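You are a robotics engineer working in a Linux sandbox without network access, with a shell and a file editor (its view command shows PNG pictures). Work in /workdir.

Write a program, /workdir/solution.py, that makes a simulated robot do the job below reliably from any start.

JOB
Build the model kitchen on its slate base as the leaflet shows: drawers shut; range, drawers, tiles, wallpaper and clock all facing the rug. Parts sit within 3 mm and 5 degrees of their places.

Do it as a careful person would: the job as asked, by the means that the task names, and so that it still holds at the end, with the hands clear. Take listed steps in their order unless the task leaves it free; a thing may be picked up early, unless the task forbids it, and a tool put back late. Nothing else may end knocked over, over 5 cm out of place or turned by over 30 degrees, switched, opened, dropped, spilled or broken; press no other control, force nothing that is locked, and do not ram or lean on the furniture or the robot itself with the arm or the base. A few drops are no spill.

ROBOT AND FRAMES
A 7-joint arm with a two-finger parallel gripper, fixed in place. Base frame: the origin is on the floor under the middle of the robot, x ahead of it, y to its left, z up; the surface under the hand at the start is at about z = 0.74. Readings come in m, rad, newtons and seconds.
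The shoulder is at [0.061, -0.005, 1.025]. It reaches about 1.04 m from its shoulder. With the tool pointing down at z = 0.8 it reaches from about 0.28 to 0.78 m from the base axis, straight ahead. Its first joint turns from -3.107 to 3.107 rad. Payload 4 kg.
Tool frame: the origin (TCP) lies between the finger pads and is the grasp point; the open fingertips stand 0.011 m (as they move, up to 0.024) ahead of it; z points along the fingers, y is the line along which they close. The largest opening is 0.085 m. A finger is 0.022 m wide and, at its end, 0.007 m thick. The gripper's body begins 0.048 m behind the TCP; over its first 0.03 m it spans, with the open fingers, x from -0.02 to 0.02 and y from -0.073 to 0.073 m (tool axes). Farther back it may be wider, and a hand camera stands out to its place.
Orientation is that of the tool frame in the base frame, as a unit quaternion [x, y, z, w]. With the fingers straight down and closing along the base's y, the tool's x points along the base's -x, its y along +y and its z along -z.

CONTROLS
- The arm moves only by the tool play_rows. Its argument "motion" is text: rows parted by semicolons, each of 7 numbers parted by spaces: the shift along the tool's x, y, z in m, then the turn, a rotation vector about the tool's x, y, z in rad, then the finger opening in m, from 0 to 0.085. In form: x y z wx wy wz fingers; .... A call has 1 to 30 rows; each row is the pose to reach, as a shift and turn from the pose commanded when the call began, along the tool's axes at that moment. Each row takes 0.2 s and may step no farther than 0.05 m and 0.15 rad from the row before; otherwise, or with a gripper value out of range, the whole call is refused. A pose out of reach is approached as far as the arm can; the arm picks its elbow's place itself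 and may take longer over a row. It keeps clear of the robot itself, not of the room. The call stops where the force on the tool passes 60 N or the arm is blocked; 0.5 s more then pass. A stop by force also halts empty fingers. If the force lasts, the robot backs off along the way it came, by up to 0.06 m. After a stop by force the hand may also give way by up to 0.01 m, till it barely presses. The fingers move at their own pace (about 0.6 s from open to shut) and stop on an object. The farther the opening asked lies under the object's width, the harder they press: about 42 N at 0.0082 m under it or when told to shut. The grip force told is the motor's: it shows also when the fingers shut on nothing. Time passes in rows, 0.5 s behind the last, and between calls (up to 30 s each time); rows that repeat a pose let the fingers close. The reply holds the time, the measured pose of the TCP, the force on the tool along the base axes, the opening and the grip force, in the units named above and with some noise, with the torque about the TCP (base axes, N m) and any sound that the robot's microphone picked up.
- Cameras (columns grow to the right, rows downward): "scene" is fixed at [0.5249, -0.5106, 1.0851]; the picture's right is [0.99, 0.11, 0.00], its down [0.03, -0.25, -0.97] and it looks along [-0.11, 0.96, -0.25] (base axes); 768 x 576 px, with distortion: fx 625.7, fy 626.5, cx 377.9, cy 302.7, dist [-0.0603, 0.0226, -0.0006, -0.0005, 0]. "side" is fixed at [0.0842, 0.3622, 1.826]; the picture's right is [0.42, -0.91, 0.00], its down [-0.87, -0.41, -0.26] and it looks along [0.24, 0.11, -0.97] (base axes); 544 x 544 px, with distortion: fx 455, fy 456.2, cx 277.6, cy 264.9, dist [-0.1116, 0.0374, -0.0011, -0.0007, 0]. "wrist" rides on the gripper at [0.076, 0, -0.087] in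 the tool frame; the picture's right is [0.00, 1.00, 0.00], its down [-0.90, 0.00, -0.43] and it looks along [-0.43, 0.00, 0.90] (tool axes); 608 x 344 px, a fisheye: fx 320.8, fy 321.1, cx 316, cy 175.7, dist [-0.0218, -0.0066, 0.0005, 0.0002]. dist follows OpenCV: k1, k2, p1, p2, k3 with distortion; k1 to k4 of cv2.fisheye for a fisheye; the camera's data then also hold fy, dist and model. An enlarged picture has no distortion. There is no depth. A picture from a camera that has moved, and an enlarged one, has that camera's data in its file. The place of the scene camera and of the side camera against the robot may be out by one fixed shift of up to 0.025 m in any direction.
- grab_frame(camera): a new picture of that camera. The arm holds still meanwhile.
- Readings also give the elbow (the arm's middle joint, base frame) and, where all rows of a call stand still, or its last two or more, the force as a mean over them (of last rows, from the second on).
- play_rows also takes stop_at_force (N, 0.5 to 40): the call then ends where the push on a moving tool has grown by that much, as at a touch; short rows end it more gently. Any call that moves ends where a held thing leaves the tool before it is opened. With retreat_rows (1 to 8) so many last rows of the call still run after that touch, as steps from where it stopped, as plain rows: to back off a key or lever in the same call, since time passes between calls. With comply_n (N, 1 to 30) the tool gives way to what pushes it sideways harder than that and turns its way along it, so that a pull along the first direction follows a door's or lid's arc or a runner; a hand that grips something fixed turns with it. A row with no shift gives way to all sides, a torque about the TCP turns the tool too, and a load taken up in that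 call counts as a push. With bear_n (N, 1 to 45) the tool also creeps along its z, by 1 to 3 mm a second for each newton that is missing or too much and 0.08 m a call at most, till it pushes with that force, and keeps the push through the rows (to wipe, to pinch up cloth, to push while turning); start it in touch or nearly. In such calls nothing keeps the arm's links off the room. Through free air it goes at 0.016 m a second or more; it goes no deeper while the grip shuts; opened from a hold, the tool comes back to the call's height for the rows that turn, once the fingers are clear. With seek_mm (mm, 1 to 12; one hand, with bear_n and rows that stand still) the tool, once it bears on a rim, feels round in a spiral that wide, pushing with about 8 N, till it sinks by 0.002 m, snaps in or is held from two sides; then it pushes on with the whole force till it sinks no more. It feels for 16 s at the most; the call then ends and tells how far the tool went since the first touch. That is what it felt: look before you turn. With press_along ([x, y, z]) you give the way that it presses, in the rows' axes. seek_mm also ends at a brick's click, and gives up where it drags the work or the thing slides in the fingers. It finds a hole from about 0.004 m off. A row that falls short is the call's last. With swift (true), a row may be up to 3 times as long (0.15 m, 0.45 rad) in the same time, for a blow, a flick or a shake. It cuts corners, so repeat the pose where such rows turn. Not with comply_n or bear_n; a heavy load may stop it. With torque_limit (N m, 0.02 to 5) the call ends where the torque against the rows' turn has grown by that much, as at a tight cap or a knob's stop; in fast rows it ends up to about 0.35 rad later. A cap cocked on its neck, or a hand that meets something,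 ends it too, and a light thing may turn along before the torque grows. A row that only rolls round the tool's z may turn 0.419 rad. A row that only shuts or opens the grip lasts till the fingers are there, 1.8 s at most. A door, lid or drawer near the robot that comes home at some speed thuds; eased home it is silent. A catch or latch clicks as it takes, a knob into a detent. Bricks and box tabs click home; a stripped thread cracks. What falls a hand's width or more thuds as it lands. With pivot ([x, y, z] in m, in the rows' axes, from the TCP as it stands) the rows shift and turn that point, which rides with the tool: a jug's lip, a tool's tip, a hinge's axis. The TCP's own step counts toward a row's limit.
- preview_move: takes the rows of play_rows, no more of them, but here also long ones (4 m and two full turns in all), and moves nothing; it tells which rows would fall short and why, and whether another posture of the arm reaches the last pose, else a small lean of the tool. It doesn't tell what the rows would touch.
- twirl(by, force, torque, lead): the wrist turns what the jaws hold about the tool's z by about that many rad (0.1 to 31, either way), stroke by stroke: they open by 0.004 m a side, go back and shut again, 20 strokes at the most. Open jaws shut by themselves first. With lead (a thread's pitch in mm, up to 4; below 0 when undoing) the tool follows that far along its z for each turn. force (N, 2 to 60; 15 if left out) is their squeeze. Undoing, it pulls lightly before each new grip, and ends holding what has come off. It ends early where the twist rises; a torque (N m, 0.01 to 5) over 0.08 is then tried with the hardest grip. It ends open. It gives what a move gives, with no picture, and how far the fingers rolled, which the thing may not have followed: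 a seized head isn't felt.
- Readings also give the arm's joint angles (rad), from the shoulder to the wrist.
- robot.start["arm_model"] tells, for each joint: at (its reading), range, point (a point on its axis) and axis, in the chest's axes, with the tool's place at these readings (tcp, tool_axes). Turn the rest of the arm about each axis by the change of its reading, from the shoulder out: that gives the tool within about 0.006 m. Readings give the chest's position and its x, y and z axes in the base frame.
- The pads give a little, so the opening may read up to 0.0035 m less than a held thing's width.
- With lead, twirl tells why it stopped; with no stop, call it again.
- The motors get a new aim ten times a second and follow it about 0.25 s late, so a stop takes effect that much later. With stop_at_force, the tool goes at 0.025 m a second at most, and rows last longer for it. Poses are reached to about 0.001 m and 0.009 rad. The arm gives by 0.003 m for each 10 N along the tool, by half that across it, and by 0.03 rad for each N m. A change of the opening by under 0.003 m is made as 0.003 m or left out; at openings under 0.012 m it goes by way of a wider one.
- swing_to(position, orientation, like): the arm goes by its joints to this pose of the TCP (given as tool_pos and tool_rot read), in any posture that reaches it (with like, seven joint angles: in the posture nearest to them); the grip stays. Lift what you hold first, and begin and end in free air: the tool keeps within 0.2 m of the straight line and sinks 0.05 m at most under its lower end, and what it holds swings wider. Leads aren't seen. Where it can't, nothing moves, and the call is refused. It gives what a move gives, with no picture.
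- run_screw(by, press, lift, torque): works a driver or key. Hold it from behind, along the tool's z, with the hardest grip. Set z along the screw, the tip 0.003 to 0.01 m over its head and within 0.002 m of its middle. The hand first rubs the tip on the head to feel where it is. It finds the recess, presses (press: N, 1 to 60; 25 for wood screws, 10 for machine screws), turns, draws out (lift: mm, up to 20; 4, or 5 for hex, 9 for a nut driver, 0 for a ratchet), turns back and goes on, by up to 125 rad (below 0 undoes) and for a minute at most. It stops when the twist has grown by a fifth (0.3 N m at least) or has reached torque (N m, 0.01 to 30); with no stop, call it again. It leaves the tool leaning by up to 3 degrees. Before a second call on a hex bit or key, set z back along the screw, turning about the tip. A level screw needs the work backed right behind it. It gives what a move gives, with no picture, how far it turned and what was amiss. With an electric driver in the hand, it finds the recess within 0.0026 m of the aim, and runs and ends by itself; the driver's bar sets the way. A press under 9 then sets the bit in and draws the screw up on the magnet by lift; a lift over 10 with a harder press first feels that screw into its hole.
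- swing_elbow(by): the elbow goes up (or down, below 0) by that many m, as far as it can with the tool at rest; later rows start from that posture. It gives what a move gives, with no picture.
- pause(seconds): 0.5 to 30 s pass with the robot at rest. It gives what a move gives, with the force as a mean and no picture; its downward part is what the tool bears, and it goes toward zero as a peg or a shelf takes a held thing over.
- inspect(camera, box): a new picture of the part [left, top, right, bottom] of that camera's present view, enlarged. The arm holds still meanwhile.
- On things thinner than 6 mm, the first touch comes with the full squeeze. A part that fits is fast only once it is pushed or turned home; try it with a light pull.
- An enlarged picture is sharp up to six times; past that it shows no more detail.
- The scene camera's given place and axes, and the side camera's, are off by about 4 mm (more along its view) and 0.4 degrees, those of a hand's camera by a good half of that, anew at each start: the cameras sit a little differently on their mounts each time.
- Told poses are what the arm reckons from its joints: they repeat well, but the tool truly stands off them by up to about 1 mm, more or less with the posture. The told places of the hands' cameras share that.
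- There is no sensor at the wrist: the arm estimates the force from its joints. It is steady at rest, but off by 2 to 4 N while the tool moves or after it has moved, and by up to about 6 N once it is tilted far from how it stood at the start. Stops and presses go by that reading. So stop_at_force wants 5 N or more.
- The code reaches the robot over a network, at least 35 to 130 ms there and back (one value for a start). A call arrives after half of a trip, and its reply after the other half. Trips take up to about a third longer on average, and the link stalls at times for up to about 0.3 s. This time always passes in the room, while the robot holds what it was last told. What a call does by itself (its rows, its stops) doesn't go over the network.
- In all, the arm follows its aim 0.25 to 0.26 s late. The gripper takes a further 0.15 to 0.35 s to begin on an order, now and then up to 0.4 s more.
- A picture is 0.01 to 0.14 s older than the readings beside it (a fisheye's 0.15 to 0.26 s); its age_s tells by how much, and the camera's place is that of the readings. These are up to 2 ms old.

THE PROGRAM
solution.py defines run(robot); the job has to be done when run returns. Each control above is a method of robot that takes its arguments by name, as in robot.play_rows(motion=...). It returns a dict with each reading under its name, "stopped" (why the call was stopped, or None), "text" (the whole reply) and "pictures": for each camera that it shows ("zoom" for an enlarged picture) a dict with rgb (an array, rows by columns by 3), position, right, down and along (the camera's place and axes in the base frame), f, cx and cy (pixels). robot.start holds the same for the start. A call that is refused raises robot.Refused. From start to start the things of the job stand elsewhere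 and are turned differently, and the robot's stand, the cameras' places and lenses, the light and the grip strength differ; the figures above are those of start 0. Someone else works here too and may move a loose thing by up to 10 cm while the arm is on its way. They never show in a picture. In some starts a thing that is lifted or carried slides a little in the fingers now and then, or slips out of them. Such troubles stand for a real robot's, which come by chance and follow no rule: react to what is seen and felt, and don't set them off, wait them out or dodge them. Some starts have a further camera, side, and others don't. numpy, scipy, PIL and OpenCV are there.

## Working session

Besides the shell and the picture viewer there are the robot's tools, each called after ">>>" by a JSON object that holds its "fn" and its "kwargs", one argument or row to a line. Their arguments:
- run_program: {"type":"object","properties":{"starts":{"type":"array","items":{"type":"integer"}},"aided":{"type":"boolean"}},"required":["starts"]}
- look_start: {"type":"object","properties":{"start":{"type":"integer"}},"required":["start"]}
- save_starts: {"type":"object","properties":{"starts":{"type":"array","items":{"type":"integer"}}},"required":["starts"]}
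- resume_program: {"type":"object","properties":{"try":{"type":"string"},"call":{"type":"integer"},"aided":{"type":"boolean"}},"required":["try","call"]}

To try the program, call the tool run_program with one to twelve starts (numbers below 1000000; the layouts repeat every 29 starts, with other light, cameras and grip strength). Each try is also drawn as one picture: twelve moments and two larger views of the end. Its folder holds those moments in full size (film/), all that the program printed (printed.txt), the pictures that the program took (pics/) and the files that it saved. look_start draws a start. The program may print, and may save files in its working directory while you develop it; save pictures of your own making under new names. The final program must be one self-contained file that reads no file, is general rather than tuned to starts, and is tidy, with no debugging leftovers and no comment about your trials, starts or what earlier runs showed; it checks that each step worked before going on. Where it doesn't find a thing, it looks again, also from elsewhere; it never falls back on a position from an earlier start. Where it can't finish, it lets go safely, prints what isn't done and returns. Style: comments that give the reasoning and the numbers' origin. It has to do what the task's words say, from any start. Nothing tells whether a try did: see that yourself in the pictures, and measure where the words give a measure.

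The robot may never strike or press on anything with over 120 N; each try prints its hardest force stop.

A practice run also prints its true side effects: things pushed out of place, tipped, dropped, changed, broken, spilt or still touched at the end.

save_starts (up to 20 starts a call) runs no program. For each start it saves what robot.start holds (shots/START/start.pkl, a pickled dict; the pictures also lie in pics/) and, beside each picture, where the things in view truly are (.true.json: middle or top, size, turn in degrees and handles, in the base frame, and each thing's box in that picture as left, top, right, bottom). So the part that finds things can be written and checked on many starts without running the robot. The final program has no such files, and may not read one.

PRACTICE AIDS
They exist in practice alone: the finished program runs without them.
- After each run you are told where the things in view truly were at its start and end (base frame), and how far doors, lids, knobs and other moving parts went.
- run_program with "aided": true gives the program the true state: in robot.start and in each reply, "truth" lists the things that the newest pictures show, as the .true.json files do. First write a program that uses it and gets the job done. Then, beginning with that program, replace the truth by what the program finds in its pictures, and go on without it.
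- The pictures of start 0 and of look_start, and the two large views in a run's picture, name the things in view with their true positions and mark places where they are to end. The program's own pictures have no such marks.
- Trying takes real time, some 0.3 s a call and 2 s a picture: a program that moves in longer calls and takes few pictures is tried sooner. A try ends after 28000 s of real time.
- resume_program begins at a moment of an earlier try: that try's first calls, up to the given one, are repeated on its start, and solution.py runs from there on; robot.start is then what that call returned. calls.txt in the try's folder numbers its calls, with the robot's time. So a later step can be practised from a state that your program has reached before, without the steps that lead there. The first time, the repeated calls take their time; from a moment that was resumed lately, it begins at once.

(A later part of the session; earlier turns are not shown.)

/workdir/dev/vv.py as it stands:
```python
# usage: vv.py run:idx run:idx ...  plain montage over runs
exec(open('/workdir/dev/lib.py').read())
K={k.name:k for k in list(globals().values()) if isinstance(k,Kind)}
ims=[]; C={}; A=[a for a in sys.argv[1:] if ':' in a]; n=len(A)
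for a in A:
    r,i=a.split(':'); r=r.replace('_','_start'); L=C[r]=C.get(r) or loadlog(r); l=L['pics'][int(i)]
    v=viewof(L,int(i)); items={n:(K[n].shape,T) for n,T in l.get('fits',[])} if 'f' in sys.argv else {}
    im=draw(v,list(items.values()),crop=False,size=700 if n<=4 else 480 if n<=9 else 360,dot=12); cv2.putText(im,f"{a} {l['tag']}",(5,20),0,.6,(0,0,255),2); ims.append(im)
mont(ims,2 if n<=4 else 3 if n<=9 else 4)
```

```bash
cd /workdir; cat dev/r.sh; dev/r.sh 050 | cut -c1-220 | head -150
```

```text
#!/bin/bash
# short report of runs NNN
for d in /workdir/runs/$1_*; do echo "--- $(basename $d): $(grep -c BUILT $d/log.txt) built; $(grep COMPARE $d/log.txt | cut -d' ' -f2-)"; grep -E "TROUBLE|DROPPED|UNFOLD|Error|Trouble:|stage|hunt|GAVEUP|nudge|AUDIT|DONE|swing|straighten|adopted|group|missing \['" $d/log.txt | grep -v "injected\|raise \|log(" | sed 's/np.float64//g; s/array//g; s/the arm stopped (stopped in row [0-9]*: the held thing left.*/SLIP/; s/  */ /g' | cut -c1-${2:-130}; done
--- 050_start25: 20 built; COMPARE []
[707] UNFOLD [0.347, 0.492, -0.276, 2.171, -0.623, -0.028, 0.855]
[745] TROUBLE SLIP
[746] DROPPED drawer at [331.76 -22.09 34.88]
[794] hunt#110 drawer 0.68 -> 0.68 [359.07 -31.34 -13.4 ] up [-0. 0. 1.]
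[830] stage drawer 0.34 [ 0. 0. -1.] 0 [-0. -0. 1.] [0. 0. 1.]
[948] stage drawer 0.58 [-0.26 0. -0.97] 0 [-0. -0. 1.] [0. 0. 1.]
[1561] stage mantel 1.07 [ 0. 0.07 -1. ] 4 [-0. 0. 1.] [0. 0. 1.]
[1851] TROUBLE the vase does not go into its place
[1875] TROUBLE the vase has been let down as it hung
[1920] hunt#327 vase 0.69 -> 0.74 [-238.52 -100.3 -11.5 ] up [-0. -0. 1.]
[2601] DONE
--- 050_start34: 10 built; COMPARE []
[568] UNFOLD [1.531, 0.442, 0.457, 2.295, 0.175, -0.049, -0.543]
[803] UNFOLD [0.318, 0.421, -0.253, 2.323, 0.293, -0.103, -0.035]
[886] UNFOLD [0.269, 0.372, -0.318, 2.297, 0.346, -0.024, -0.099]
[920] TROUBLE the drawer has been moved
[1088] TROUBLE SLIP
[1089] DROPPED worktop at [-163.01 8.9 90.8 ]
[1139] hunt#159 worktop 0.77 -> 0.89 [-175.71 10.16 -18.2 ] up [ 0. -0. 1.]
[1293] stage range 1.98 [-0.46 0.41 -0.79] -24 [ 0. -0. 1.] [0. 0. 1.]
[1352] TROUBLE the arm stopped (short of its aim)
[1364] TROUBLE the arm stopped (short of its aim)
[1368] TROUBLE the arm stopped (short of its aim)
[1380] TROUBLE the arm stopped (short of its aim)
[1391] TROUBLE the arm stopped (short of its aim)
[1401] TROUBLE the arm stopped (short of its aim)
[1412] TROUBLE the arm stopped (short of its aim)
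[1424] TROUBLE the arm stopped (short of its aim)
[1434] TROUBLE the arm stopped (short of its aim)
[1445] TROUBLE the arm stopped (short of its aim)
[1456] TROUBLE the arm stopped (short of its aim)
<run_path>.Trouble: the arm stopped (short of its aim)
<run_path>.Trouble: the arm stopped (short of its aim)
--- 050_start38: 20 built; COMPARE []
[763] UNFOLD [0.911, 0.389, 0.054, 2.358, -0.159, -0.124, 0.08]
[833] UNFOLD [1.009, 0.332, 0.171, 2.339, 0.34, -0.049, -0.421]
[857] TROUBLE the drawer has been moved
[1123] swing rack 1 18.0 [125. 0. 48.93] [-0.64 0. -0.77] -0.0
[1172] group rack [((0.49), ([-2.77, -7.18, -0. ])), ((0.3), ([41.81, 1.82, -0. ])), ((0.26), ([183.1, 136.9, -0. ]))]
[1201] stage range 1.83 [-0.08 -0.47 -0.88] 28 [-0. -0. 1.] [0. 0. 1.]
[1226] TROUBLE the arm stopped (short of its aim)
[1253] TROUBLE the range has been let down as it hung
[1290] hunt#196 range 0.82 -> 0.73 [319.01 7.66 16.4 ] up [ 0. -0. 1.]
[1316] swing rack 1 -12.20183623141656 [125. 0. 48.93] [-0.64 0. -0.77] -0.0
[1364] group rack [((0.46), ([3.71, 1.42, 0. ])), ((0.3), ([36.05, 26.59, 0. ])), ((0.27), ([111.04, 207.81, 0. ]))]
[1668] TROUBLE the hotplate lid does not go into its place
[1688] TROUBLE the hotplate lid has been let down as it hung
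[1728] hunt#270 hotplate lid 0.73 -> 0.83 [260.07 0.61 -16.5 ] up [ 0. -0. 1.]
[2771] DONE
--- 050_start41: 15 built; COMPARE []
[552] UNFOLD [1.55, 0.443, 0.48, 2.299, 0.298, -0.056, -0.677]
[777] UNFOLD [0.234, 0.435, -0.365, 2.321, -0.197, -0.101, 0.459]
[844] UNFOLD [0.243, 0.372, -0.354, 2.302, -0.351, -0.026, 0.595]
[864] stage drawer 1.34 [ 0. -0.42 -0.91] 0 [ 0. -0. 1.] [0. 0. 1.]
[1539] swing rack 1 18.0 [125. 0. 48.93] [-0.64 0. -0.77] -0.0
[1591] group rack [((0.31), ([-12.46, -13.13, -0. ])), ((0.31), ([29.58, 20.16, -0. ])), ((0.22), ([127.61, 216.28, -0. ]))]
[1591] TROUBLE the rack is nowhere to be seen
 self.swing_rack(side, choice)
 File "/workdir/src/k_panel.py", line 289, in swing_rack
 self.find_group(self.rack_group())
 File "/workdir/src/g_scout.py", line 324, in find_group
<run_path>.Trouble: the rack is nowhere to be seen
--- 050_start42: 20 built; COMPARE []
[501] swing rack 1 12.0 [125. 0. 48.93] [-0.64 0. -0.77] -0.0
[553] group rack [((0.41), ([53.07, 0.83, -0. ])), ((0.4), ([ 0.1 , -2.13, -0. ])), ((0.27), ([-127.71, 130.36, -0. ])), ((0.18), 
[587] stage carcass 1.71 [-0.16 0.41 -0.9 ] -24 [0. 0. 1.] [0. 0. 1.]
[600] TROUBLE the carcass has been moved
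[672] stage carcass 2.18 [-0.51 0.47 -0.72] -28 [0. 0. 1.] [0. 0. 1.]
[720] TROUBLE the carcass did not stay where it was put
[763] hunt#51 carcass 0.78 -> 0.79 [-361.25 -97.06 14.5 ] up [0. 0. 1.]
[801] swing rack 1 -7.741708301863862 [125. 0. 48.93] [-0.64 0. -0.77] -0.0
[856] group rack [((0.5), ([-1.79, -0.06, 0. ])), ((0.31), ([-38.2 , -40.24, 0. ])), ((0.22), ([-133.78, 134.58, 0. ]))]
[1002] UNFOLD [1.016, 0.492, -0.408, 2.211, -1.546, -0.452, 1.107]
[1232] UNFOLD [0.569, 0.394, -0.162, 2.349, -0.175, -0.12, 0.272]
[1299] UNFOLD [0.545, 0.339, -0.182, 2.325, -0.398, -0.044, 0.496]
[2724] DONE
--- 050_start45: 20 built; COMPARE []
[696] UNFOLD [0.96, 0.456, 0.136, 2.213, 0.501, -0.058, -0.569]
[991] TROUBLE the range has been moved
[1059] stage range 1.34 [-0.09 0.14 -0.99] -8 [-0. 0. 1.] [0. 0. 1.]
[2304] straighten wallpaper wall
[2540] DONE
--- 050_start47: 16 built; COMPARE []
[810] UNFOLD [1.038, 0.389, 0.209, 2.358, 0.328, -0.126, -0.412]
[884] UNFOLD [0.923, 0.33, 0.063, 2.332, -0.389, -0.045, 0.314]
[904] stage drawer 0.38 [-0.09 0. -1. ] 0 [-0. -0. 1.] [0. 0. 1.]
[1712] TROUBLE SLIP
[1713] DROPPED plant at [-68.55 65.43 159.37]
[1769] hunt#274 plant 0.55 -> 0.00 [-32.19 -30.67 9.59] up [ 0. -0.99 0.1 ]
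[1789] hunt#277 plant 0.50 -> 0.10 [-68.55 65.43 159.37] up [0. 0. 1.]
[1829] hunt#280 plant 0.48 -> 0.00 [-136.75 66.06 -12.41] up [ 0. -0.99 0.1 ]
[1848] hunt#283 plant 0.39 -> 0.00 [-1.45 17.25 93.7 ] up [-0. 0. 1.]
[1874] hunt#286 plant 0.39 -> 0.33 [-29.91 -22.85 22.95] up [ 0. -0.27 0.96]
[1944] hunt#293 plant 0.51 -> 0.14 [ 14.56 -48.7 17.88] up [-0. -0.07 1. ]
[1966] hunt#296 plant 0.47 -> 0.14 [114.83 12.59 91.63] up [-0. -0. 1.]
[1996] hunt#299 plant 0.45 -> 0.10 [121.68 94.03 -4.5 ] up [ 0. 0. -1.]
[2034] hunt#302 plant 0.43 -> 0.19 [ 45.77 -52.05 18.62] up [-0. -0.06 1. ]
[2062] hunt#305 plant 0.38 -> 0.00 [116.33 12.82 81.03] up [ 0. -0.99 0.1 ]
[2245] hunt#330 plant 0.61 -> 0.22 [ 51.28 38.26 139.9 ] up [ 0. -0.45 0.9 ]
[2265] hunt#333 plant 0.60 -> 0.36 [ 74.35 27.05 141.36] up [ 0. -0.52 0.85]
[2284] hunt#336 plant 0.57 -> 0.25 [108.38 53.03 141.98] up [-0. -0.12 0.99]
[2304] hunt#339 plant 0.57 -> 0.37 [104.86 -22.49 79.02] up [ 0. -0.94 0.34]
[2334] hunt#342 plant 0.57 -> 0.00 [-474.49 -9.81 -4.5 ] up [ 0. -0. 1.]
[2334] TROUBLE the plant is nowhere to be seen
<run_path>.Trouble: the plant is nowhere to be seen
--- 050_start51: 6 built; COMPARE []
[825] UNFOLD [1.297, 0.405, 0.333, 2.337, 0.197, -0.091, -0.431]
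[865] TROUBLE the arm stopped (short of its aim)
[870] TROUBLE the arm stopped (short of its aim)
[875] TROUBLE the arm stopped (short of its aim)
[880] TROUBLE the arm stopped (short of its aim)
[885] TROUBLE the arm stopped (short of its aim)
[889] TROUBLE the arm stopped (short of its aim)
[894] TROUBLE the drawer does not show in the fingers
[903] TROUBLE the drawer has been let down as it hung
[952] hunt#111 drawer 0.78 -> 0.73 [351.71 -20.93 1.5 ] up [-0. -1. 0.]
[988] stage drawer 0.87 [ 0. 0. -1.] 0 [ 0. -0. 1.] [0. 0. 1.]
[1069] TROUBLE the carcass is not in its place
[1265] TROUBLE the carcass is not in its place
[1456] TROUBLE the carcass is not in its place
--- 050_start55: 20 built; COMPARE []
[431] TROUBLE the carcass has been moved
[664] UNFOLD [1.525, 0.44, 0.442, 2.293, -0.117, -0.044, -0.264]
[884] UNFOLD [0.283, 0.426, -0.307, 2.321, 0.005, -0.096, 0.244]
[905] stage drawer 0.42 [ 0. 0. -1.] 0 [ 0. -0. 1.] [0. 0. 1.]
[1008] UNFOLD [0.255, 0.374, -0.333, 2.297, 0.241, -0.021, 0.007]
[1030] stage drawer 0.37 [ 0. 0. -1.] 0 [ 0. -0. 1.] [0. 0. 1.]
[2466] DONE
--- 050_start57: 20 built; COMPARE []
[392] TROUBLE the arm stopped (short of its aim)
[404] TROUBLE the carcass does not show in the fingers
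[414] TROUBLE the carcass has been let down as it hung
[449] hunt#25 carcass 0.82 -> 0.88 [304.57 -43.94 14.5 ] up [-0. -0. 1.]
[934] UNFOLD [0.922, 0.457, 0.086, 2.208, 0.11, -0.047, -0.173]
[1116] TROUBLE SLIP
[1117] DROPPED worktop at [-273.54 -72.96 -10.88]
[1165] hunt#166 worktop 0.75 -> 0.86 [-276.7 -83.58 -18.2 ] up [-0. 0. 1.]
[1713] TROUBLE SLIP
[1714] DROPPED mantel at [-16.81 104.73 125.58]
[1777] hunt#282 mantel 0.76 -> 0.82 [-23.93 122.55 -10.65] up [0. 0. 1.]
[2577] DONE
```

```bash
cd /workdir; cat dev/l.sh; dev/l.sh 050_start34 170 | awk -F'[][]' '$2>=1250 && $2<=1400' | head -60; echo; dev/l.sh 050_start51 170 | awk -F'[][]' '$2>=800 && $2<=1130' | head -90
```

```text
#!/bin/bash
sed 's/np.float64//g; s/array//g' /workdir/runs/$1/log.txt | grep -v "REPLY out of reach\|  elbow\|  sides\|  rivals" | cut -c1-${2:-170}
[1264]   held#182 0.78
[1265]   fit#183 carcass 0.94 130 [ 0.14  0.69 -0.  ] 0.1 
[1267]   held#184 0.74
[1268]   fit#185 carcass 0.91 237 [ 0.12 -0.14 -0.  ] -0.1 
[1271]   held#186 0.73
[1272]   fit#187 carcass 0.93 341 [-0.01 -0.05 -0.  ] 0.0 
[1275]   feel [0. 0. 0.] [-0.09 -0.01  0.12] [-1.78  0.39  1.82]
[1280]   fit#189 worktop 0.90 425 [-0.21  0.09  0.  ] 0.0 
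[1280] BUILT 9 worktop [-0.35  0.05  0.  ] 0.0
[1280] CHECKPOINT 9 926
[1280] === 10 range
[1293]   fit#191 range 0.81 1257 [-0.1   0.25 -0.  ] 0.0 
[1293]   fit#191 range 0.64 1040 [-0.16  0.17 -0.  ] 0.1 
[1293]   marks 0.82
[1293]   marks 0.18
[1293] stage range 1.98 [-0.46  0.41 -0.79] -24 [ 0. -0.  1.] [0. 0. 1.]
[1306]   fit#192 range 0.69 739 [-0.01 -0.45  0.  ] 0.0 
[1306]   fit#192 range 0.69 739 [-0.01 -0.45  0.  ] 0.0 
[1309]   fit#193 range 0.70 680 [0.03 0.15 0.  ] 0.0 
[1309]   fit#193 range 0.69 1418 [0.03 0.09 0.  ] 0.1 
[1313]   fit#194 range 0.76 559 [-0.12 -0.13  0.  ] -0.1 
[1313]   fit#194 range 0.71 1974 [-0.04 -0.06  0.  ] -0.0 
[1315]   gripped 58.5 50.8 32.6 [2.99 0.13 0.09]
[1317]   low way None
[1346]   held#196 0.30
[1346] SLID 0.68 [ 2.87  0.19 -1.28] [ 0.03 -6.82  0.12]
[1349]   held#197 0.49
[1349] SLID 0.72 [ 1.47  0.33 -0.83] [ 0.09 -0.25  0.07]
[1351]   short None [0.01 0.01] [-3.8 -2.4 12. ]
[1352] STOP [1.009, 0.953, -0.312, 1.227, -0.155, 1.03, 1.827] [ 1.16  0.94  0.    1.24 -0.44  1.07  2.01] [ 1.36  0.59  0.81  0.39 -0.01  1.58] ((0.010400459995622776), 
[1352] TROUBLE the arm stopped (short of its aim)
[1355]   low way (31, (0.004))
[1363]   short None [0.   0.01] [1.5 0.  3.7]
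[1364] STOP [1.768, 0.78, 0.538, 1.682, -0.522, 0.466, 0.08] [ 1.44  0.74  0.    1.68  0.36  0.42 -0.67] [ 1.36  0.59  0.81 -0.12 -0.34 -0.29] ((0.004359833085116136), (0
[1364] TROUBLE the arm stopped (short of its aim)
[1365]   low way (10, (0.0))
[1367]   short None [0.01 0.01] [ 1.1 -0.1  6. ]
[1368] STOP [1.908, 0.846, 0.709, 1.646, -0.541, 0.541, -0.206] [ 1.49  0.76  0.    1.64  0.51  0.51 -1.07] [ 1.36  0.59  0.81 -0.2  -0.31 -0.54] ((0.004996492523726073),
[1368] TROUBLE the arm stopped (short of its aim)
[1369]   low way (7, (0.0))
[1376]   held#198 0.64
[1378]   held#199 0.66
[1379]   short None [0.01 0.01] [-0.7 -4.8 16.4]
[1380] STOP [1.724, 0.799, 0.332, 1.574, 0.143, 0.574, -1.047] [ 1.53  0.8   0.    1.57  0.56  0.63 -1.38] [ 1.36  0.59  0.81 -0.28 -0.26 -0.78] ((0.0074680907099935355),
[1380] TROUBLE the arm stopped (short of its aim)
[1382]   short None [0.   0.01] [ 3.1  0.6 -1.8]
[1384]   low way (4, (0.0))
[1387]   held#200 0.66
[1389]   held#201 0.65
[1390]   short None [0.01 0.01] [ 1.3 -5.9 15.1]
[1391] STOP [1.723, 0.799, 0.332, 1.574, 0.143, 0.571, -1.047] [ 1.53  0.8   0.    1.57  0.56  0.63 -1.38] [ 1.36  0.59  0.81 -0.28 -0.26 -0.78] ((0.00713998936476639), (
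[1391] TROUBLE the arm stopped (short of its aim)
[1394]   low way (4, (0.0))
[1397]   held#202 0.66
[1399]   held#203 0.64
[1400]   short None [0.01 0.01] [ 0.6 -4.6 13.5]

[801]   held#92 0.90
[802]   fit#93 carcass 0.91 520 [-0.01 -0.03  0.  ] -0.0 
[805]   fit#94 carcass 0.93 181 [ 0.18 -0.12 -0.  ] -0.0 
[805]   inside 0.003 [0.53 0.28 0.52] [-1.22 -0.17 -1.07]
[808]   fit#95 carcass 0.93 239 [0.16 0.03 0.  ] -0.2 
[808]   inside 0.009 [-0.23 -0.    0.03] [-1.05  0.21 -0.67]
[810]   fit#96 carcass 0.89 279 [ 0.13  0.17 -0.  ] -0.2 
[810]   inside 0.023 [ 0.05 -0.35 -0.18] [-0.96 -0.15 -1.21]
[815]   fit#97 drawer 0.71 262 [-1.63 -1.05 -0.  ] -0.1 
[820]   pushed [0.19 0.09 0.61] 30 [-0.6  -0.7   0.78]
[825]   fit#99 carcass 0.80 973 [-0.13  0.2  -0.  ] -0.2 
[825]   fit#99 drawer 0.73 248 [-0.29  0.6   0.  ] 0.0 
[825] BUILT 5 drawer [-0.74  0.17 -0.  ] 0.2
[825] CHECKPOINT 5 583
[825] === 6 drawer
[825] UNFOLD [1.297, 0.405, 0.333, 2.337, 0.197, -0.091, -0.431]
[844]   fit#101 drawer 0.80 852 [ 0.52 -0.38  0.  ] -0.1 
[844]   fit#101 drawer 0.52 852 [ 0.02  0.   -0.  ] -0.1 
[844]   marks 0.77
[844]   marks 0.20
[844]   fit#101 drawer 0.81 375 [ 0.66 -0.13  0.  ] 0.2 
[844]   fit#101 vase 0.65 212 [ 0.19 -0.15  0.  ] 0.0 
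[844] plan drawer 0.66 [  0.   -21.5   21.97] [ 0.  0. -1.] 0.0746 0.0666
[849]   fit#102 drawer 0.92 435 [ 0.27 -0.1  -0.  ] -0.0 
[849]   fit#102 drawer 0.92 435 [ 0.27 -0.1  -0.  ] -0.0 
[852]   fit#103 drawer 0.90 430 [-0.2   0.17  0.  ] -0.0 
[852]   fit#103 drawer 0.89 865 [-0.08  0.07 -0.  ] -0.0 
[854]   fit#104 drawer 0.92 426 [-0.21 -0.03  0.  ] 0.0 
[854]   fit#104 drawer 0.89 1290 [-0.08  0.   -0.  ] -0.0 
[856]   gripped 54.7 54.6 33.8 [-0.59  0.4   0.71]
[857]   fit#105 drawer 0.90 415 [-0.42 -0.    0.  ] 0.0 
[858]   low way (28, (0.0))
[864]   short None [0.   0.02] [ 4.5 -5.4  3.4]
[865] STOP [0.998, 0.574, 0.183, 1.88, -0.131, 0.702, 0.429] [ 0.87  0.58  0.    1.88 -0.    0.69  0.3 ] [ 0.87  0.43  0.83  0.   -0.    0.3 ] ((0.0046252804030398435), (
[865] TROUBLE the arm stopped (short of its aim)
[866]   low way (24, (0.038))
[869]   short None [0.01 0.02] [-7.3  3.4 15.8]
[870] STOP [0.846, 0.658, 0.216, 1.82, -0.243, 0.693, 0.457] [ 0.71  0.67  0.    1.83 -0.    0.65  0.22] [ 0.71  0.45  0.8   0.   -0.    0.22] ((0.00866715801230612), (0.
[870] TROUBLE the arm stopped (short of its aim)
[872]   low way (18, (0.016))
[874]   short None [0.01 0.01] [-11.8   6.9  28.7]
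[875] STOP [0.777, 0.691, 0.25, 1.752, -0.278, 0.728, 0.405] [ 0.62  0.7   0.    1.75 -0.02  0.69  0.18] [ 0.62  0.47  0.8   0.01 -0.    0.16] ((0.008398044976857397), (0
[875] TROUBLE the arm stopped (short of its aim)
[876]   low way (14, (0.016))
[879]   short None [0.02 0.03] [-21.4   8.9  52. ]
[880] STOP [0.688, 0.74, 0.274, 1.649, -0.319, 0.787, 0.356] [ 0.52  0.76  0.    1.66 -0.02  0.72  0.09] [ 0.53  0.5   0.79  0.01 -0.01  0.07] ((0.018098847583256774), (0
[880] TROUBLE the arm stopped (short of its aim)
[881]   low way (9, (0.015))
[884]   short None [0.01 0.04] [-8.9 10.4 30.7]
[885] STOP [0.667, 0.826, 0.314, 1.653, -0.326, 0.693, 0.302] [ 0.47  0.8   0.    1.64 -0.03  0.7   0.06] [ 0.48  0.51  0.77  0.02 -0.01  0.03] ((0.012639742442014632), (
[885] TROUBLE the arm stopped (short of its aim)
[886]   low way (5, (0.0))
[888]   short None [0.02 0.03] [-1.2  1.1  0. ]
[889] STOP [0.628, 0.819, 0.339, 1.635, -0.326, 0.756, 0.272] [0.42 0.77 0.   1.61 0.   0.75 0.  ] [ 0.42  0.51  0.79 -0.   -0.    0.  ] ((0.020023809142308835), (0.02564
[889] TROUBLE the arm stopped (short of its aim)
[890]   low way (4, (0.0))
[894]   held#106 0.16
[894] TROUBLE the drawer does not show in the fingers
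[896] let down drawer
[896]   low way (4, (0.0))
[903] TROUBLE the drawer has been let down as it hung
[952] hunt#111 drawer 0.78 -> 0.73 [351.71 -20.93   1.5 ] up [-0. -1.  0.]
[952] === 6 drawer
[988]   fit#115 drawer 0.78 850 [-0.27  0.22  0.  ] -0.3 
[988]   fit#115 drawer 0.54 849 [0.08 0.43 0.  ] -0.4 
[988]   marks 0.76
[988]   marks 0.22
[988]   fit#115 drawer 0.83 362 [-0.13  0.57 -0.  ] -0.5 
[988] stage drawer 0.87 [ 0.  0. -1.] 0 [ 0. -0.  1.] [0. 0. 1.]
[997]   fit#116 drawer 0.89 423 [-0.26 -0.02  0.  ] 0.1 
[997]   fit#116 drawer 0.89 423 [-0.26 -0.02  0.  ] 0.1 
[1000]   fit#117 drawer 0.81 413 [ 0.48 -0.17  0.  ] -0.0 
[1000]   fit#117 drawer 0.78 836 [ 0.13 -0.08 -0.  ] 0.0 
[1002]   fit#118 drawer 0.85 405 [ 0.5  -0.28  0.  ] -0.1 
[1002]   fit#118 drawer 0.74 1241 [ 0.2  -0.17 -0.  ] 0.0 
[1004]   gripped 46.7 47.0 35.7 [-0.36  0.93  1.86]
[1005]   fit#119 drawer 0.82 367 [ 0.13 -0.05 -0.  ] -0.1 
[1006]   low way (36, (0.0))
[1020]   held#120 0.78
[1022]   held#121 0.79
[1025]   lowered [-0.07  0.28 -0.08] [0.49 1.63 0.31]
[1031]   fit#123 drawer 0.90 840 [-0.08  0.3  -0.  ] -0.3 
[1048]   fit#125 drawer 0.74 815 [-0.21 -0.19 -0.  ] 0.0 
[1048]   fit#125 drawer 0.54 814 [-0.41 -0.3  -0.  ] 0.1 
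[1048]   marks 0.76
[1048]   marks 0.24
[1048]   fit#125 vase 0.69 42 [0.56 0.94 0.  ] 0.0 
[1048]   fit#125 drawer 0.84 488 [ 0.23 -0.44  0.  ] 0.3 
[1048] plan drawer 0.57 [  0.   -21.5   21.97] [ 0.  0. -1.] 0.0746 0.0666
[1052]   fit#126 drawer 0.90 435 [-0.12  0.11  0.  ] -0.0 
```

```bash
cd /workdir; cat src/b_arm.py
```

```text
# ---------------------------------------------------------------- the arm and its hand

TABLE = 0.740
# Link lengths as robot.start["arm_model"] gives them: upper arm, forearm, wrist to TCP.
SHOULDER = np.array([0.06, 0.0, 1.0247])
UPPER_ARM, FOREARM, HAND = 0.4208, 0.3143, 0.3095
REACH = 0.722  # of the wrist; leaves the elbow bent by 20 degrees, clear of the stretched posture
MAST = 1.55  # rad; beyond this turn of the first joint the elbow has to dodge the mast on the robot's stand
WIDE_OPEN = 0.085
DOWN = np.diag([1.0, -1.0, -1.0])  # fingers straight down, camera towards +x
CAMERA = pose((0.076, 0, -0.087), turn(EY * -0.4444) @ turn(EZ * np.pi / 2))  # in the tool frame


def joints(T):
    """Joint angles for a tool pose with the elbow at its highest; None where the arm cannot go."""
    w = T[:3, 3] - HAND * T[:3, 2] - SHOULDER
    d = np.linalg.norm(w)
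    if d > REACH or np.hypot(w[0], w[1]) < 0.23 or d < 0.27:
        return None
    q1 = np.arctan2(w[1], w[0])
    q4 = np.arccos((d * d - UPPER_ARM ** 2 - FOREARM ** 2) / (2 * UPPER_ARM * FOREARM))
    q2 = np.arccos(w[2] / d) - np.arctan2(FOREARM * np.sin(q4), UPPER_ARM + FOREARM * np.cos(q4))
    W = (turn(EZ * q1) @ turn(EY * (q2 + q4))).T @ T[:3, :3]
    q5, q6, q7 = -np.arctan2(W[1, 2], W[0, 2]), np.arccos(np.clip(W[2, 2], -1, 1)), -np.arctan2(-W[2, 1], W[2, 0])
    # Joint 6 ends at 2.04 and joint 7 at 3.05. The shoulder would flip over near q2 = 0, and the wrist
    # where the hand does not bend down from the forearm.
    if q2 < 0.05 or q6 * np.cos(q5) < 0.3 or q6 > 1.97 or abs(q7) > 2.95:
        return None
    return np.array([q1, q2, 0.0, q4, q5, q6, q7])


def fingertip(opening):
    """How far the fingertips stand ahead of the TCP: they swing on links 57 mm long."""
    return 0.0243 - 0.965 * (0.0569 - np.sqrt(0.05715 ** 2 - (opening / 2 - 0.005) ** 2))


def prism(x, outline):
    """A (y, z) outline drawn out from -x to x."""
    return np.array([(s * x, y, z) for s in (1, -1) for y, z in outline], float)


@functools.lru_cache(None)
def hand_shape(millimetres):
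    """Fingers, linkage, body, camera and last arm link at that opening, as measured in pictures."""
    y, tip = millimetres / 2, fingertip(millimetres * MM) / MM
    crank_y, crank_z = np.interp(millimetres, (0, 30, 85), (62, 67, 70)), -np.interp(millimetres, (0, 30, 85), (63, 70, 90))
    finger = [prism(11, [(y, tip), (y + 7, tip), (y + 7, tip - 37.5), (y, tip - 37.5)]),
              prism(7.5, [(y + 7, tip - 6), (y + 13.5, tip - 7), (y + 17, tip - 38), (y + 7, tip - 38)]),
              prism(14, [(y + 5, tip - 38), (y + 14, tip - 33), (y + 31, tip - 41), (crank_y, crank_z),
                         (crank_y, crank_z - 14), (35, -105), (10, -60)]),
              prism(19.5, [(y + 3, tip - 49), (y + 16, tip - 46), (28, -75), (6, -62)])]
    body = [box(-20, 20, -36, 36, -100, -48), lathe([(39, -150), (39, -92)], sides=10),
            lathe([(47, -370), (47, -150)], sides=10), box(-55, -30, -18, 18, -120, -80),
            box(32, 77, -43, 43, -162, -137)]
    camera = box(35, 98, -18, 18, -120, -80)
    seen = finger + [f * [1, -1, 1] for f in finger] + body[:1]
    return Shape(seen + body[1:] + [camera], step=5), Shape(seen, step=50)


def hand(opening):
    return hand_shape(round(opening / MM))[0]


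def bend(twists, errors):
    """How small errors in the joints' readings move the hand."""
    shift, w = np.split(errors @ twists, 2)
    return pose(shift, turn(w))


class Arm:
    """The robot's calls in terms of tool poses in the base frame."""

    def __init__(self, robot):
        self.robot, self.lens = robot, robot.start["pictures"]["wrist"]
        self.mount = np.eye(4)  # where the wrist camera truly sits, against its told place
        self.offset = np.zeros(3)  # of the camera's told place against the tool's; up to 1 mm
        self.errors = np.zeros(7)  # of the joints' readings; 0.2 degrees at the wrist put the camera's aim 1.5 mm off
        self.tag = ""  # DEV
        self.aim = self.bend = np.eye(4)
        self.note(robot.start)
        self.aim, self.grip, self.stop = self.tool, WIDE_OPEN, None

    def twists(self):
        """For each joint as it stands, the shift and the turn that it gives the hand per radian."""
        start, rows = self.robot.start, []
        link, model = pose(start["chest position"], np.transpose(start["chest axes"])), start["arm_model"]
        for point, axis, at, angle in zip(model["point"], model["axis"], model["at"], self.reply["joint angles"]):
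            along = link[:3, :3] @ axis
            rows.append(np.r_[np.cross(apply(link, point), along), along])
            link = link @ about(point, np.multiply(axis, angle - at))
        return np.array(rows)

    def note(self, reply):
        """Takes in a reply. All poses are kept as they truly are, which differs from the readings with the posture."""
        self.reply, self.opening, before = reply, reply["opening"], self.bend
        self.bend = bend(self.twists(), self.errors)
        self.tool = self.bend @ pose(reply["tool_pos"] + self.offset, Rotation.from_quat(reply["tool_rot"]).as_matrix())
        self.aim = self.bend @ inv(before) @ self.aim
        self.force = np.array(reply.get("mean force", reply["wrist_force"]))
        for key in set(reply) - KNOWN:  # DEV
            log("  REPLY", key, reply[key])  # DEV

    def pause(self, seconds=0.5):
        self.note(self.robot.pause(seconds=seconds))

    def follow(self, poses, stride=0.035, pressing=False, **options):
        """Goes through the poses in straight lines; tells whether it got to the end.

        Rows count from the commanded pose, so that is tracked here; only after a stop, or where
        the arm could not reach, is it taken anew from the readings. An arm that meets something
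        gives like a spring and keeps its aim; a pressing one is meant to.
        """
        rows, last, failed = [], self.aim, self.stop
        for T in poses:
            far, angle = apart(last, T)
            count = int(max(1, np.ceil(far / stride), np.ceil(angle / 0.12)))
            rows += [between(last, T, (k + 1) / count) for k in range(count)]
            last = T
        # 16 rows keep a call's turn under 2 rad, where rotation vectors still step evenly.
        for first in range(0, len(rows), 16):
            steps = [inv(self.aim) @ T for T in rows[first:first + 16]]
            motion = ";".join(" ".join(f"{v:.6f}" for v in (*D[:3, 3], *turn_of(D), self.grip)) for D in steps)
            self.note(self.robot.play_rows(motion=motion, **options))
            end = self.aim @ steps[-1]
            self.aim, self.stop = pose(end[:3, 3], turn(turn_of(end))), self.reply["stopped"]
            if self.stop or not (pressing or self.arrived()):
                log("  short", self.stop, np.round(apart(self.tool, self.aim), 4), self.force)  # DEV
                reached = not (self.stop or failed) and "short by" not in self.reply["text"]
                self.pause()
                if self.stop or not self.arrived():
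                    sprung = reached and np.linalg.norm(self.force) > 3.5
                    self.aim, self.stop = self.aim if sprung else self.tool, self.stop or "short of its aim"
                    return False
        return True

    def arrived(self):
        far, angle = apart(self.tool, self.aim)
        return far < 4 * MM and angle < 0.03

        self.grip = float(np.clip(opening, 0, WIDE_OPEN))
        self.note(self.robot.play_rows(motion=f"0 0 0 0 0 0 {self.grip:.4f}"))
        if self.reply["stopped"]:
            self.aim = self.tool

    def pixel(self, X):
        """Where points show in the fisheye picture."""
        Y = apply(inv(self.tool @ CAMERA), X)
        r = np.maximum(np.hypot(Y[..., 0], Y[..., 1]), 1e-9)
        angle = np.arctan2(r, Y[..., 2])
        return (self.lens["f"] * angle / r)[..., None] * Y[..., :2] + [self.lens["cx"], self.lens["cy"]]

    def picture(self, X=None, half=1.0):
        """An enlarged picture of what lies within `half` (m) of the point X, or of the middle."""
        self.pause()  # the picture is 0.2 s old, and the arm takes a while over its last millimetre
        size = np.array(self.lens["rgb"].shape[1::-1])
        middle, span = size / 2, size[1] / 2
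        if X is not None:
            far = np.linalg.norm(X - apply(self.tool, CAMERA[:3, 3]))
            span = np.clip(self.lens["f"] * np.arctan(half / far), size[1] / 10, span)
            middle = np.clip(self.pixel(X), span, size - span)
        reply = self.robot.inspect(camera="wrist", box=[int(round(v)) for v in (*(middle - span), *(middle + span))])
        view = View(reply["pictures"]["zoom"], self.mount, self.opening, self.twists())
        view.correct(self.bend)
        SAVED.append(dict(tag=self.tag, pic=view.picture, opening=self.opening, bend=self.bend, q=self.reply["joint angles"]))  # DEV
        # Poses are counted as the camera's places are, so that what is seen can be aimed at.
        shift = view.tool[:3, 3] - self.tool[:3, 3]
        self.offset, self.aim, self.tool = self.offset + shift, moved(self.aim, shift), view.tool.copy()
        return view


def polar(T):
    """A tool pose as bearing, radius, height, lean (two numbers) and roll, seen from the shoulder."""
    x, y, _ = T[:3, 3] - SHOULDER
    bearing = np.arctan2(y, x)
    R = turn(EZ * -bearing) @ T[:3, :3]
    lean = unit(np.cross(-EZ, R[:, 2])) * np.arccos(np.clip(-R[2, 2], -1, 1))
    return np.array([bearing, np.hypot(x, y), T[2, 3], lean[0], lean[1], yaw_of(turn(-lean) @ R)])


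def from_polar(c):
    R = turn(EZ * c[0]) @ turn([c[3], c[4], 0]) @ turn(EZ * c[5]) @ DOWN
    return pose((SHOULDER[0] + c[1] * np.cos(c[0]), SHOULDER[1] + c[1] * np.sin(c[0]), c[2]), R)
```

```bash
cd /workdir; grep -A1 -E "STOP" runs/050_start51/log.txt | sed 's/np.float64//g; s/array//g' | cut -c1-330 | head -8;  grep -E "STOP" runs/050_start34/log.txt | sed 's/np.float64//g; s/array//g' | cut -c1-330 | head -3; ls runs/050_start51 runs/050_start51/film; cat src/e_world.py
```

```text
[865] STOP [0.998, 0.574, 0.183, 1.88, -0.131, 0.702, 0.429] [ 0.87  0.58  0.    1.88 -0.    0.69  0.3 ] [ 0.87  0.43  0.83  0.   -0.    0.3 ] ((0.0046252804030398435), (0.014870387171315736))
[865] TROUBLE the arm stopped (short of its aim)
--
[870] STOP [0.846, 0.658, 0.216, 1.82, -0.243, 0.693, 0.457] [ 0.71  0.67  0.    1.83 -0.    0.65  0.22] [ 0.71  0.45  0.8   0.   -0.    0.22] ((0.00866715801230612), (0.021429578527204438))
[870] TROUBLE the arm stopped (short of its aim)
--
[875] STOP [0.777, 0.691, 0.25, 1.752, -0.278, 0.728, 0.405] [ 0.62  0.7   0.    1.75 -0.02  0.69  0.18] [ 0.62  0.47  0.8   0.01 -0.    0.16] ((0.008398044976857397), (0.012436666096718372))
[875] TROUBLE the arm stopped (short of its aim)
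[1088] STOP [1.244, 0.709, 0.192, 1.422, -0.143, 1.026, 0.019] [ 1.14  0.71  0.    1.42  0.    1.01 -0.1 ] [ 1.14  0.54  0.87 -0.    0.   -0.1 ] ((0.0011553566858944122), (0.0020238799427633445))
[1352] STOP [1.009, 0.953, -0.312, 1.227, -0.155, 1.03, 1.827] [ 1.16  0.94  0.    1.24 -0.44  1.07  2.01] [ 1.36  0.59  0.81  0.39 -0.01  1.58] ((0.010400459995622776), (0.013051760027539033))
[1364] STOP [1.768, 0.78, 0.538, 1.682, -0.522, 0.466, 0.08] [ 1.44  0.74  0.    1.68  0.36  0.42 -0.67] [ 1.36  0.59  0.81 -0.12 -0.34 -0.29] ((0.004359833085116136), (0.006953225782492463))
runs/050_start51:
calls.txt
cp_0.pkl
cp_1.pkl
cp_2.pkl
cp_3.pkl
cp_4.pkl
cp_5.pkl
cp_stock.pkl
film
film.png
log.pkl
log.txt
pics
printed.txt
solution.py

runs/050_start51/film:
00_0s.png
01_50s.png
02_90s.png
03_151s.png
04_242s.png
05_355s.png
06_541s.png
07_705s.png
08_869s.png
09_1083s.png
10_1266s.png
11_1480s.png


# ---------------------------------------------------------------- what stands where, and ways through it

class Trouble(Exception):
    """A step did not go as planned."""


class Thing:
    def __init__(self, kind, T):
        self.kind, self.shape, self.T = kind, kind.shape, T
        self.place = None  # its number in PLACES once it is built in
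        self.doubtful = False  # found again after it got away, and not yet studied

    @property
    def centre(self):
        return apply(self.T, self.shape.middle)

    @property
    def body(self):
        return self.shape, self.T


SIGHT = CAMERA[:3, :3] @ unit(np.array([0, -0.16, 1]))  # the middle of what the fingers leave free
GAZES = np.array([(0, 0, 0, side, -lean, roll) for lean in np.arange(-0.45, 1.1, 0.1) for side in np.arange(-3, 4) * 0.2
                  for roll in np.arange(-6, 7) * 0.47])
GAZE_AXES = np.array([from_polar(gaze)[:3, :3] for gaze in GAZES])
CRUISE_MARGIN, LOW_MARGIN = 12 * MM, 7 * MM
SWEEP = np.array([0.5, 1, 1, 0.2, 0.2, 0.13])  # how far a unit of each polar number moves the hand's corners


def lowest(bodies):
    return min(apply(T, shape.corners)[:, 2].min() for shape, T in bodies)


def unwound(T):
    """Polar numbers whose roll counts on as the wrist's last joint does."""
    c, q = polar(T), joints(T)
    return c if q is None else np.r_[c[:5], q[6] + wrap(c[5] - q[6])]


class World:
    def __init__(self):
        self.things = []
        self.fences = {}  # planes (inward normal, a point) beyond which the room is unknown
        self.table = None  # lines (outward normal, offset) within which there is table for sure
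        self.random = np.random.default_rng(0)

    def add(self, kind, T):
        self.things.append(Thing(kind, T))
        return self.things[-1]

    def all(self, kind):
        return [thing for thing in self.things if thing.kind is kind]

    def supposing(self, things, D=None):
        """A copy of the world in which these things have been moved by D, or are gone."""
        world = copy.copy(self)
        world.things = [thing for thing in self.things if thing not in things]
        world.things += [Thing(thing.kind, D @ thing.T) for thing in things if D is not None]
        return world

    def bodies(self, *but):
        return [thing.body for thing in self.things if thing not in but]

    def clearance(self, bodies, limit, but=()):
        """The least gap between these bodies and the other things, or `limit` if all are wider."""
        others = self.bodies(*but)
        centres = np.array([apply(T, shape.middle) for shape, T in others]).reshape(-1, 3)
        radii = np.array([shape.radius for shape, _ in others])
        for shape, T in bodies:
            corners = apply(T, shape.corners)
            limit = min(limit, *(((corners - point) @ normal).min() for normal, point in self.fences.values()), np.inf)
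            away = np.linalg.norm(centres - centres.clip(corners.min(0), corners.max(0)), axis=1) - radii
            for k in np.flatnonzero(away < max(limit, 0)):
                limit = gap(shape, T, *others[k], limit)
        return limit

    def route(self, start, goal, load, floor, but=()):
        """Legs of tool poses that take the load (shapes with their poses in the tool frame) to the goal.

        Legs are straight in polar numbers, so they curve round the robot. Trees of legs grow from
        both ends, first upwards, until a free leg joins them.
        """
        def at(T):
            return [(shape, T @ G) for shape, G in load]

        ends = np.array([unwound(start), unwound(goal)])
        tight = np.array([self.clearance(at(T), CRUISE_MARGIN, but) for T in (start, goal)]) - MM
        low = np.array([lowest(at(T)) for T in (start, goal)]) - 2 * MM

        def leg(a, b):
            count = int(np.linalg.norm((b - a) * SWEEP) / 0.012) + 1
            return a + (b - a) * (np.arange(1, count + 1) / count)[:, None]

        def free(a, b):
            for c in self.random.permutation(leg(a, b)):
                # Where an end is tight or low, the way may be so too, but only close to that end.
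                T, gone = from_polar(c), np.linalg.norm((c - ends) * SWEEP, axis=1)
                margin = min(CRUISE_MARGIN, *(tight + 0.1 * gone))
                if joints(T) is None and gone[0] > 0.03 or lowest(at(T)) < min(floor, *(low + 0.3 * gone)):
                    return False
                if self.clearance(at(T), margin, but) < margin:
                    return False
            return True

        trees = [[ends[0]]], [[ends[1]]]
        way = list(ends) if free(*ends) else None
        for k in range(1500 * (way is None)):
            mine, theirs = trees[k % 2], trees[1 - k % 2]
            some = [mine[j] for j in self.random.integers(len(mine), size=5)]
            if k < 12:
                path, step = mine[0], np.array([0, 0, 0.04 * (1 + k // 2), 0, 0, 0])
            elif k % 6 < 4:  # short steps climb out of a narrow place
                path, step = max(some, key=lambda path: min(path[-1][2], 1.05)), [0, 0, 0.02, 0, 0, 0] + self.random.normal(0, 0.012, 6) / SWEEP
            else:
                path, easy = some[0], np.r_[some[0][-1][0], 0.5, 1.05, 0, 0, some[0][-1][5]]
                step = self.random.random(6) * (easy - path[-1]) + self.random.normal(0, 0.08 * self.random.random(), 6) / SWEEP
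            path = path + [path[-1] + step]
            if free(*path[-2:]):
                mine.append(path)
                near = sorted(theirs, key=lambda other: np.linalg.norm((other[-1] - path[-1]) * SWEEP))[:6]
                other = next((other for other in near if free(path[-1], other[-1])), None)
                if other is not None:
                    way = (path + other[::-1])[::1 - 2 * (k % 2)]
                    break
        if way is None:
            raise Trouble("no free way")
        legs = []
        while len(way) > 1:
            k = next(k for k in range(len(way) - 1, 0, -1) if k == 1 or free(way[0], way[k]))
            legs.append([from_polar(c) for c in leg(way[0], way[k])[::-2][::-1]])
            way = way[k:]
        return legs

    def inland(self, X):
        """How far the points are from where the table may end."""
        return -(X[..., :2] @ self.table[:, :2].T + self.table[:, 2]).max(-1)

    def harm(self, X, radius):
        """A measure of the harm done if a thing of that radius falls at these points: on other things, or off the table."""
        harm = 1 + 30 * np.clip(1 - (self.inland(X) - radius) / 0.08, 0, 2) ** 2
        for shape, T in self.bodies():
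            corners = apply(T, shape.corners)
            sides = ConvexHull(corners[:, :2]).equations
            away = (X[..., :2] @ sides[:, :2].T + sides[:, 2]).max(-1) - radius
            height = min(corners[:, 2].max() - TABLE, 0.15)
            harm += (3 + 60 * height) * np.clip(1 - away / (0.01 + 0.4 * height), 0, 1)
        return harm

    def low_route(self, start, goal, load, floor, wanted):
        """Tool poses that keep the last shape of the load low, and over bare table where that can be done.

        Many ways round two corners are graded from above; the best is then raised wherever it is not free.
        """
        def at(T):
            return [(shape, T @ G) for shape, G in load]

        shape, hold = load[-1]
        a, b = (apply(T @ hold, shape.middle) for T in (start, goal))
        ends, (first, last) = np.array([unwound(start), unwound(goal)]), np.linspace(a, b, 4)[1:3]
        bends = self.random.normal(size=(400, 2, 3)) * [1, 1, 0] * np.linspace(0, 0.12, 400)[:, None, None] + [first, last]
        corners = np.concatenate([np.tile(a, (400, 1, 1)), bends, np.tile(b, (400, 1, 1))], 1)
        lengths = np.linalg.norm(np.diff(corners[..., :2], axis=1), axis=2) + 1e-6
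        harm = self.harm(np.linspace(corners[:, :-1], corners[:, 1:], 15), min(shape.radius, 0.04)).mean(0)
        tight = np.array([self.clearance(at(T), wanted) for T in (start, goal)]) - MM
        yaw = np.sum((ends[1] - ends[0])[[0, 5]])
        for k, level in itertools.product(np.argsort(np.sum(harm * lengths, 1))[:12], (True, False)):
            gone = np.r_[0, np.cumsum(lengths[k])]
            shares = np.linspace(0, 1, int(np.hypot(gone[-1], np.linalg.norm((ends[1] - ends[0])[3:] * SWEEP[3:])) / 0.012) + 3)
            way = []
            for s in shares:
                X = np.array([np.interp(s * gone[-1], gone, corners[k, :, j]) for j in range(3)])
                # Turning about the upright keeps the load level; where the arm cannot do that, its own lean counts.
                T = spin(EZ * s * yaw) @ between(start, spin(EZ * -yaw) @ goal, s) if level else from_polar(ends[0] + s * (ends[1] - ends[0]))
                T = moved(T, X - apply(T @ hold, shape.middle))
                T = moved(T, EZ * (floor - lowest(at(T))))
                margin = min(wanted, *(tight + 0.1 * gone[-1] * np.array([s, 1 - s])))
                while T[2, 3] < 1.3 and self.clearance(at(T), margin) < margin:
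                    T = moved(T, EZ * 5 * MM)
                way.append(T)
            # Each step is made at the height of its higher end, and rising begins ahead of time.
            z = np.array([T[2, 3] for T in way])
            z[[0, -1]] = start[2, 3], goal[2, 3]
            z = (z - 0.025 * np.maximum(np.abs(np.subtract.outer(*[np.arange(len(z))] * 2)) - 1, 0)).max(1)
            way = [moved(T, EZ * (height - T[2, 3])) for T, height in zip(way, z)]
            if all(joints(T) is not None for T in way[1:]):
                return way + [goal]
        return None

    def viewpoint(self, points, far, towards, start, floor, but=()):
        """A free tool pose that shows the points from about `far` away, in about the direction `towards`."""
        X = points.mean(0)
        axes = turn(EZ * polar(pose(X))[0]) @ GAZE_AXES
        cost = np.arccos(np.clip(axes @ SIGHT @ -unit(towards), -1, 1))
        cost += 0.08 * np.abs(GAZES[:, 5] - polar(start)[5]) + 0.15 * np.hypot(GAZES[:, 3], GAZES[:, 4])
        stretches = 1.12 ** np.arange(8)
        cost = cost[:, None] + np.log(stretches)
        best, least = None, np.inf
        for k, j in zip(*np.unravel_index(np.argsort(cost, axis=None), cost.shape)):
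            if cost[k, j] > min(least, 2.5):
                break
            eye = X - axes[k] @ SIGHT * far * stretches[j]
            T = pose(eye - axes[k] @ CAMERA[:3, 3], axes[k])
            bodies = [(hand(WIDE_OPEN), T)]
            # With the elbow bent by more than 2.2 rad the arm comes near the robot's body.
            if T[2, 3] < floor or (q := joints(T)) is None or q[3] > 2.2 or lowest(bodies) < floor:
                continue
            if self.clearance(bodies, 2 * CRUISE_MARGIN) > 1.5 * CRUISE_MARGIN:
                hidden = np.zeros(len(points), bool)
                for shape, U in self.bodies(*but):
                    hidden |= shape.hides(apply(inv(U), points), apply(inv(U), eye))
                total = cost[k, j] + 2 * hidden.mean() + 2 * max(q[0] - MAST, 0)
                if total < least:
                    best, least = T, total
        if best is None:
            raise Trouble("no place to look from")
        return best
```

```bash
cd /workdir; python3 dev/vv.py 050_51:101 050_51:104 050_51:105 050_51:106 050_34:191 050_34:196 050_34:197 050_34:198
```

```text
(no output)
```

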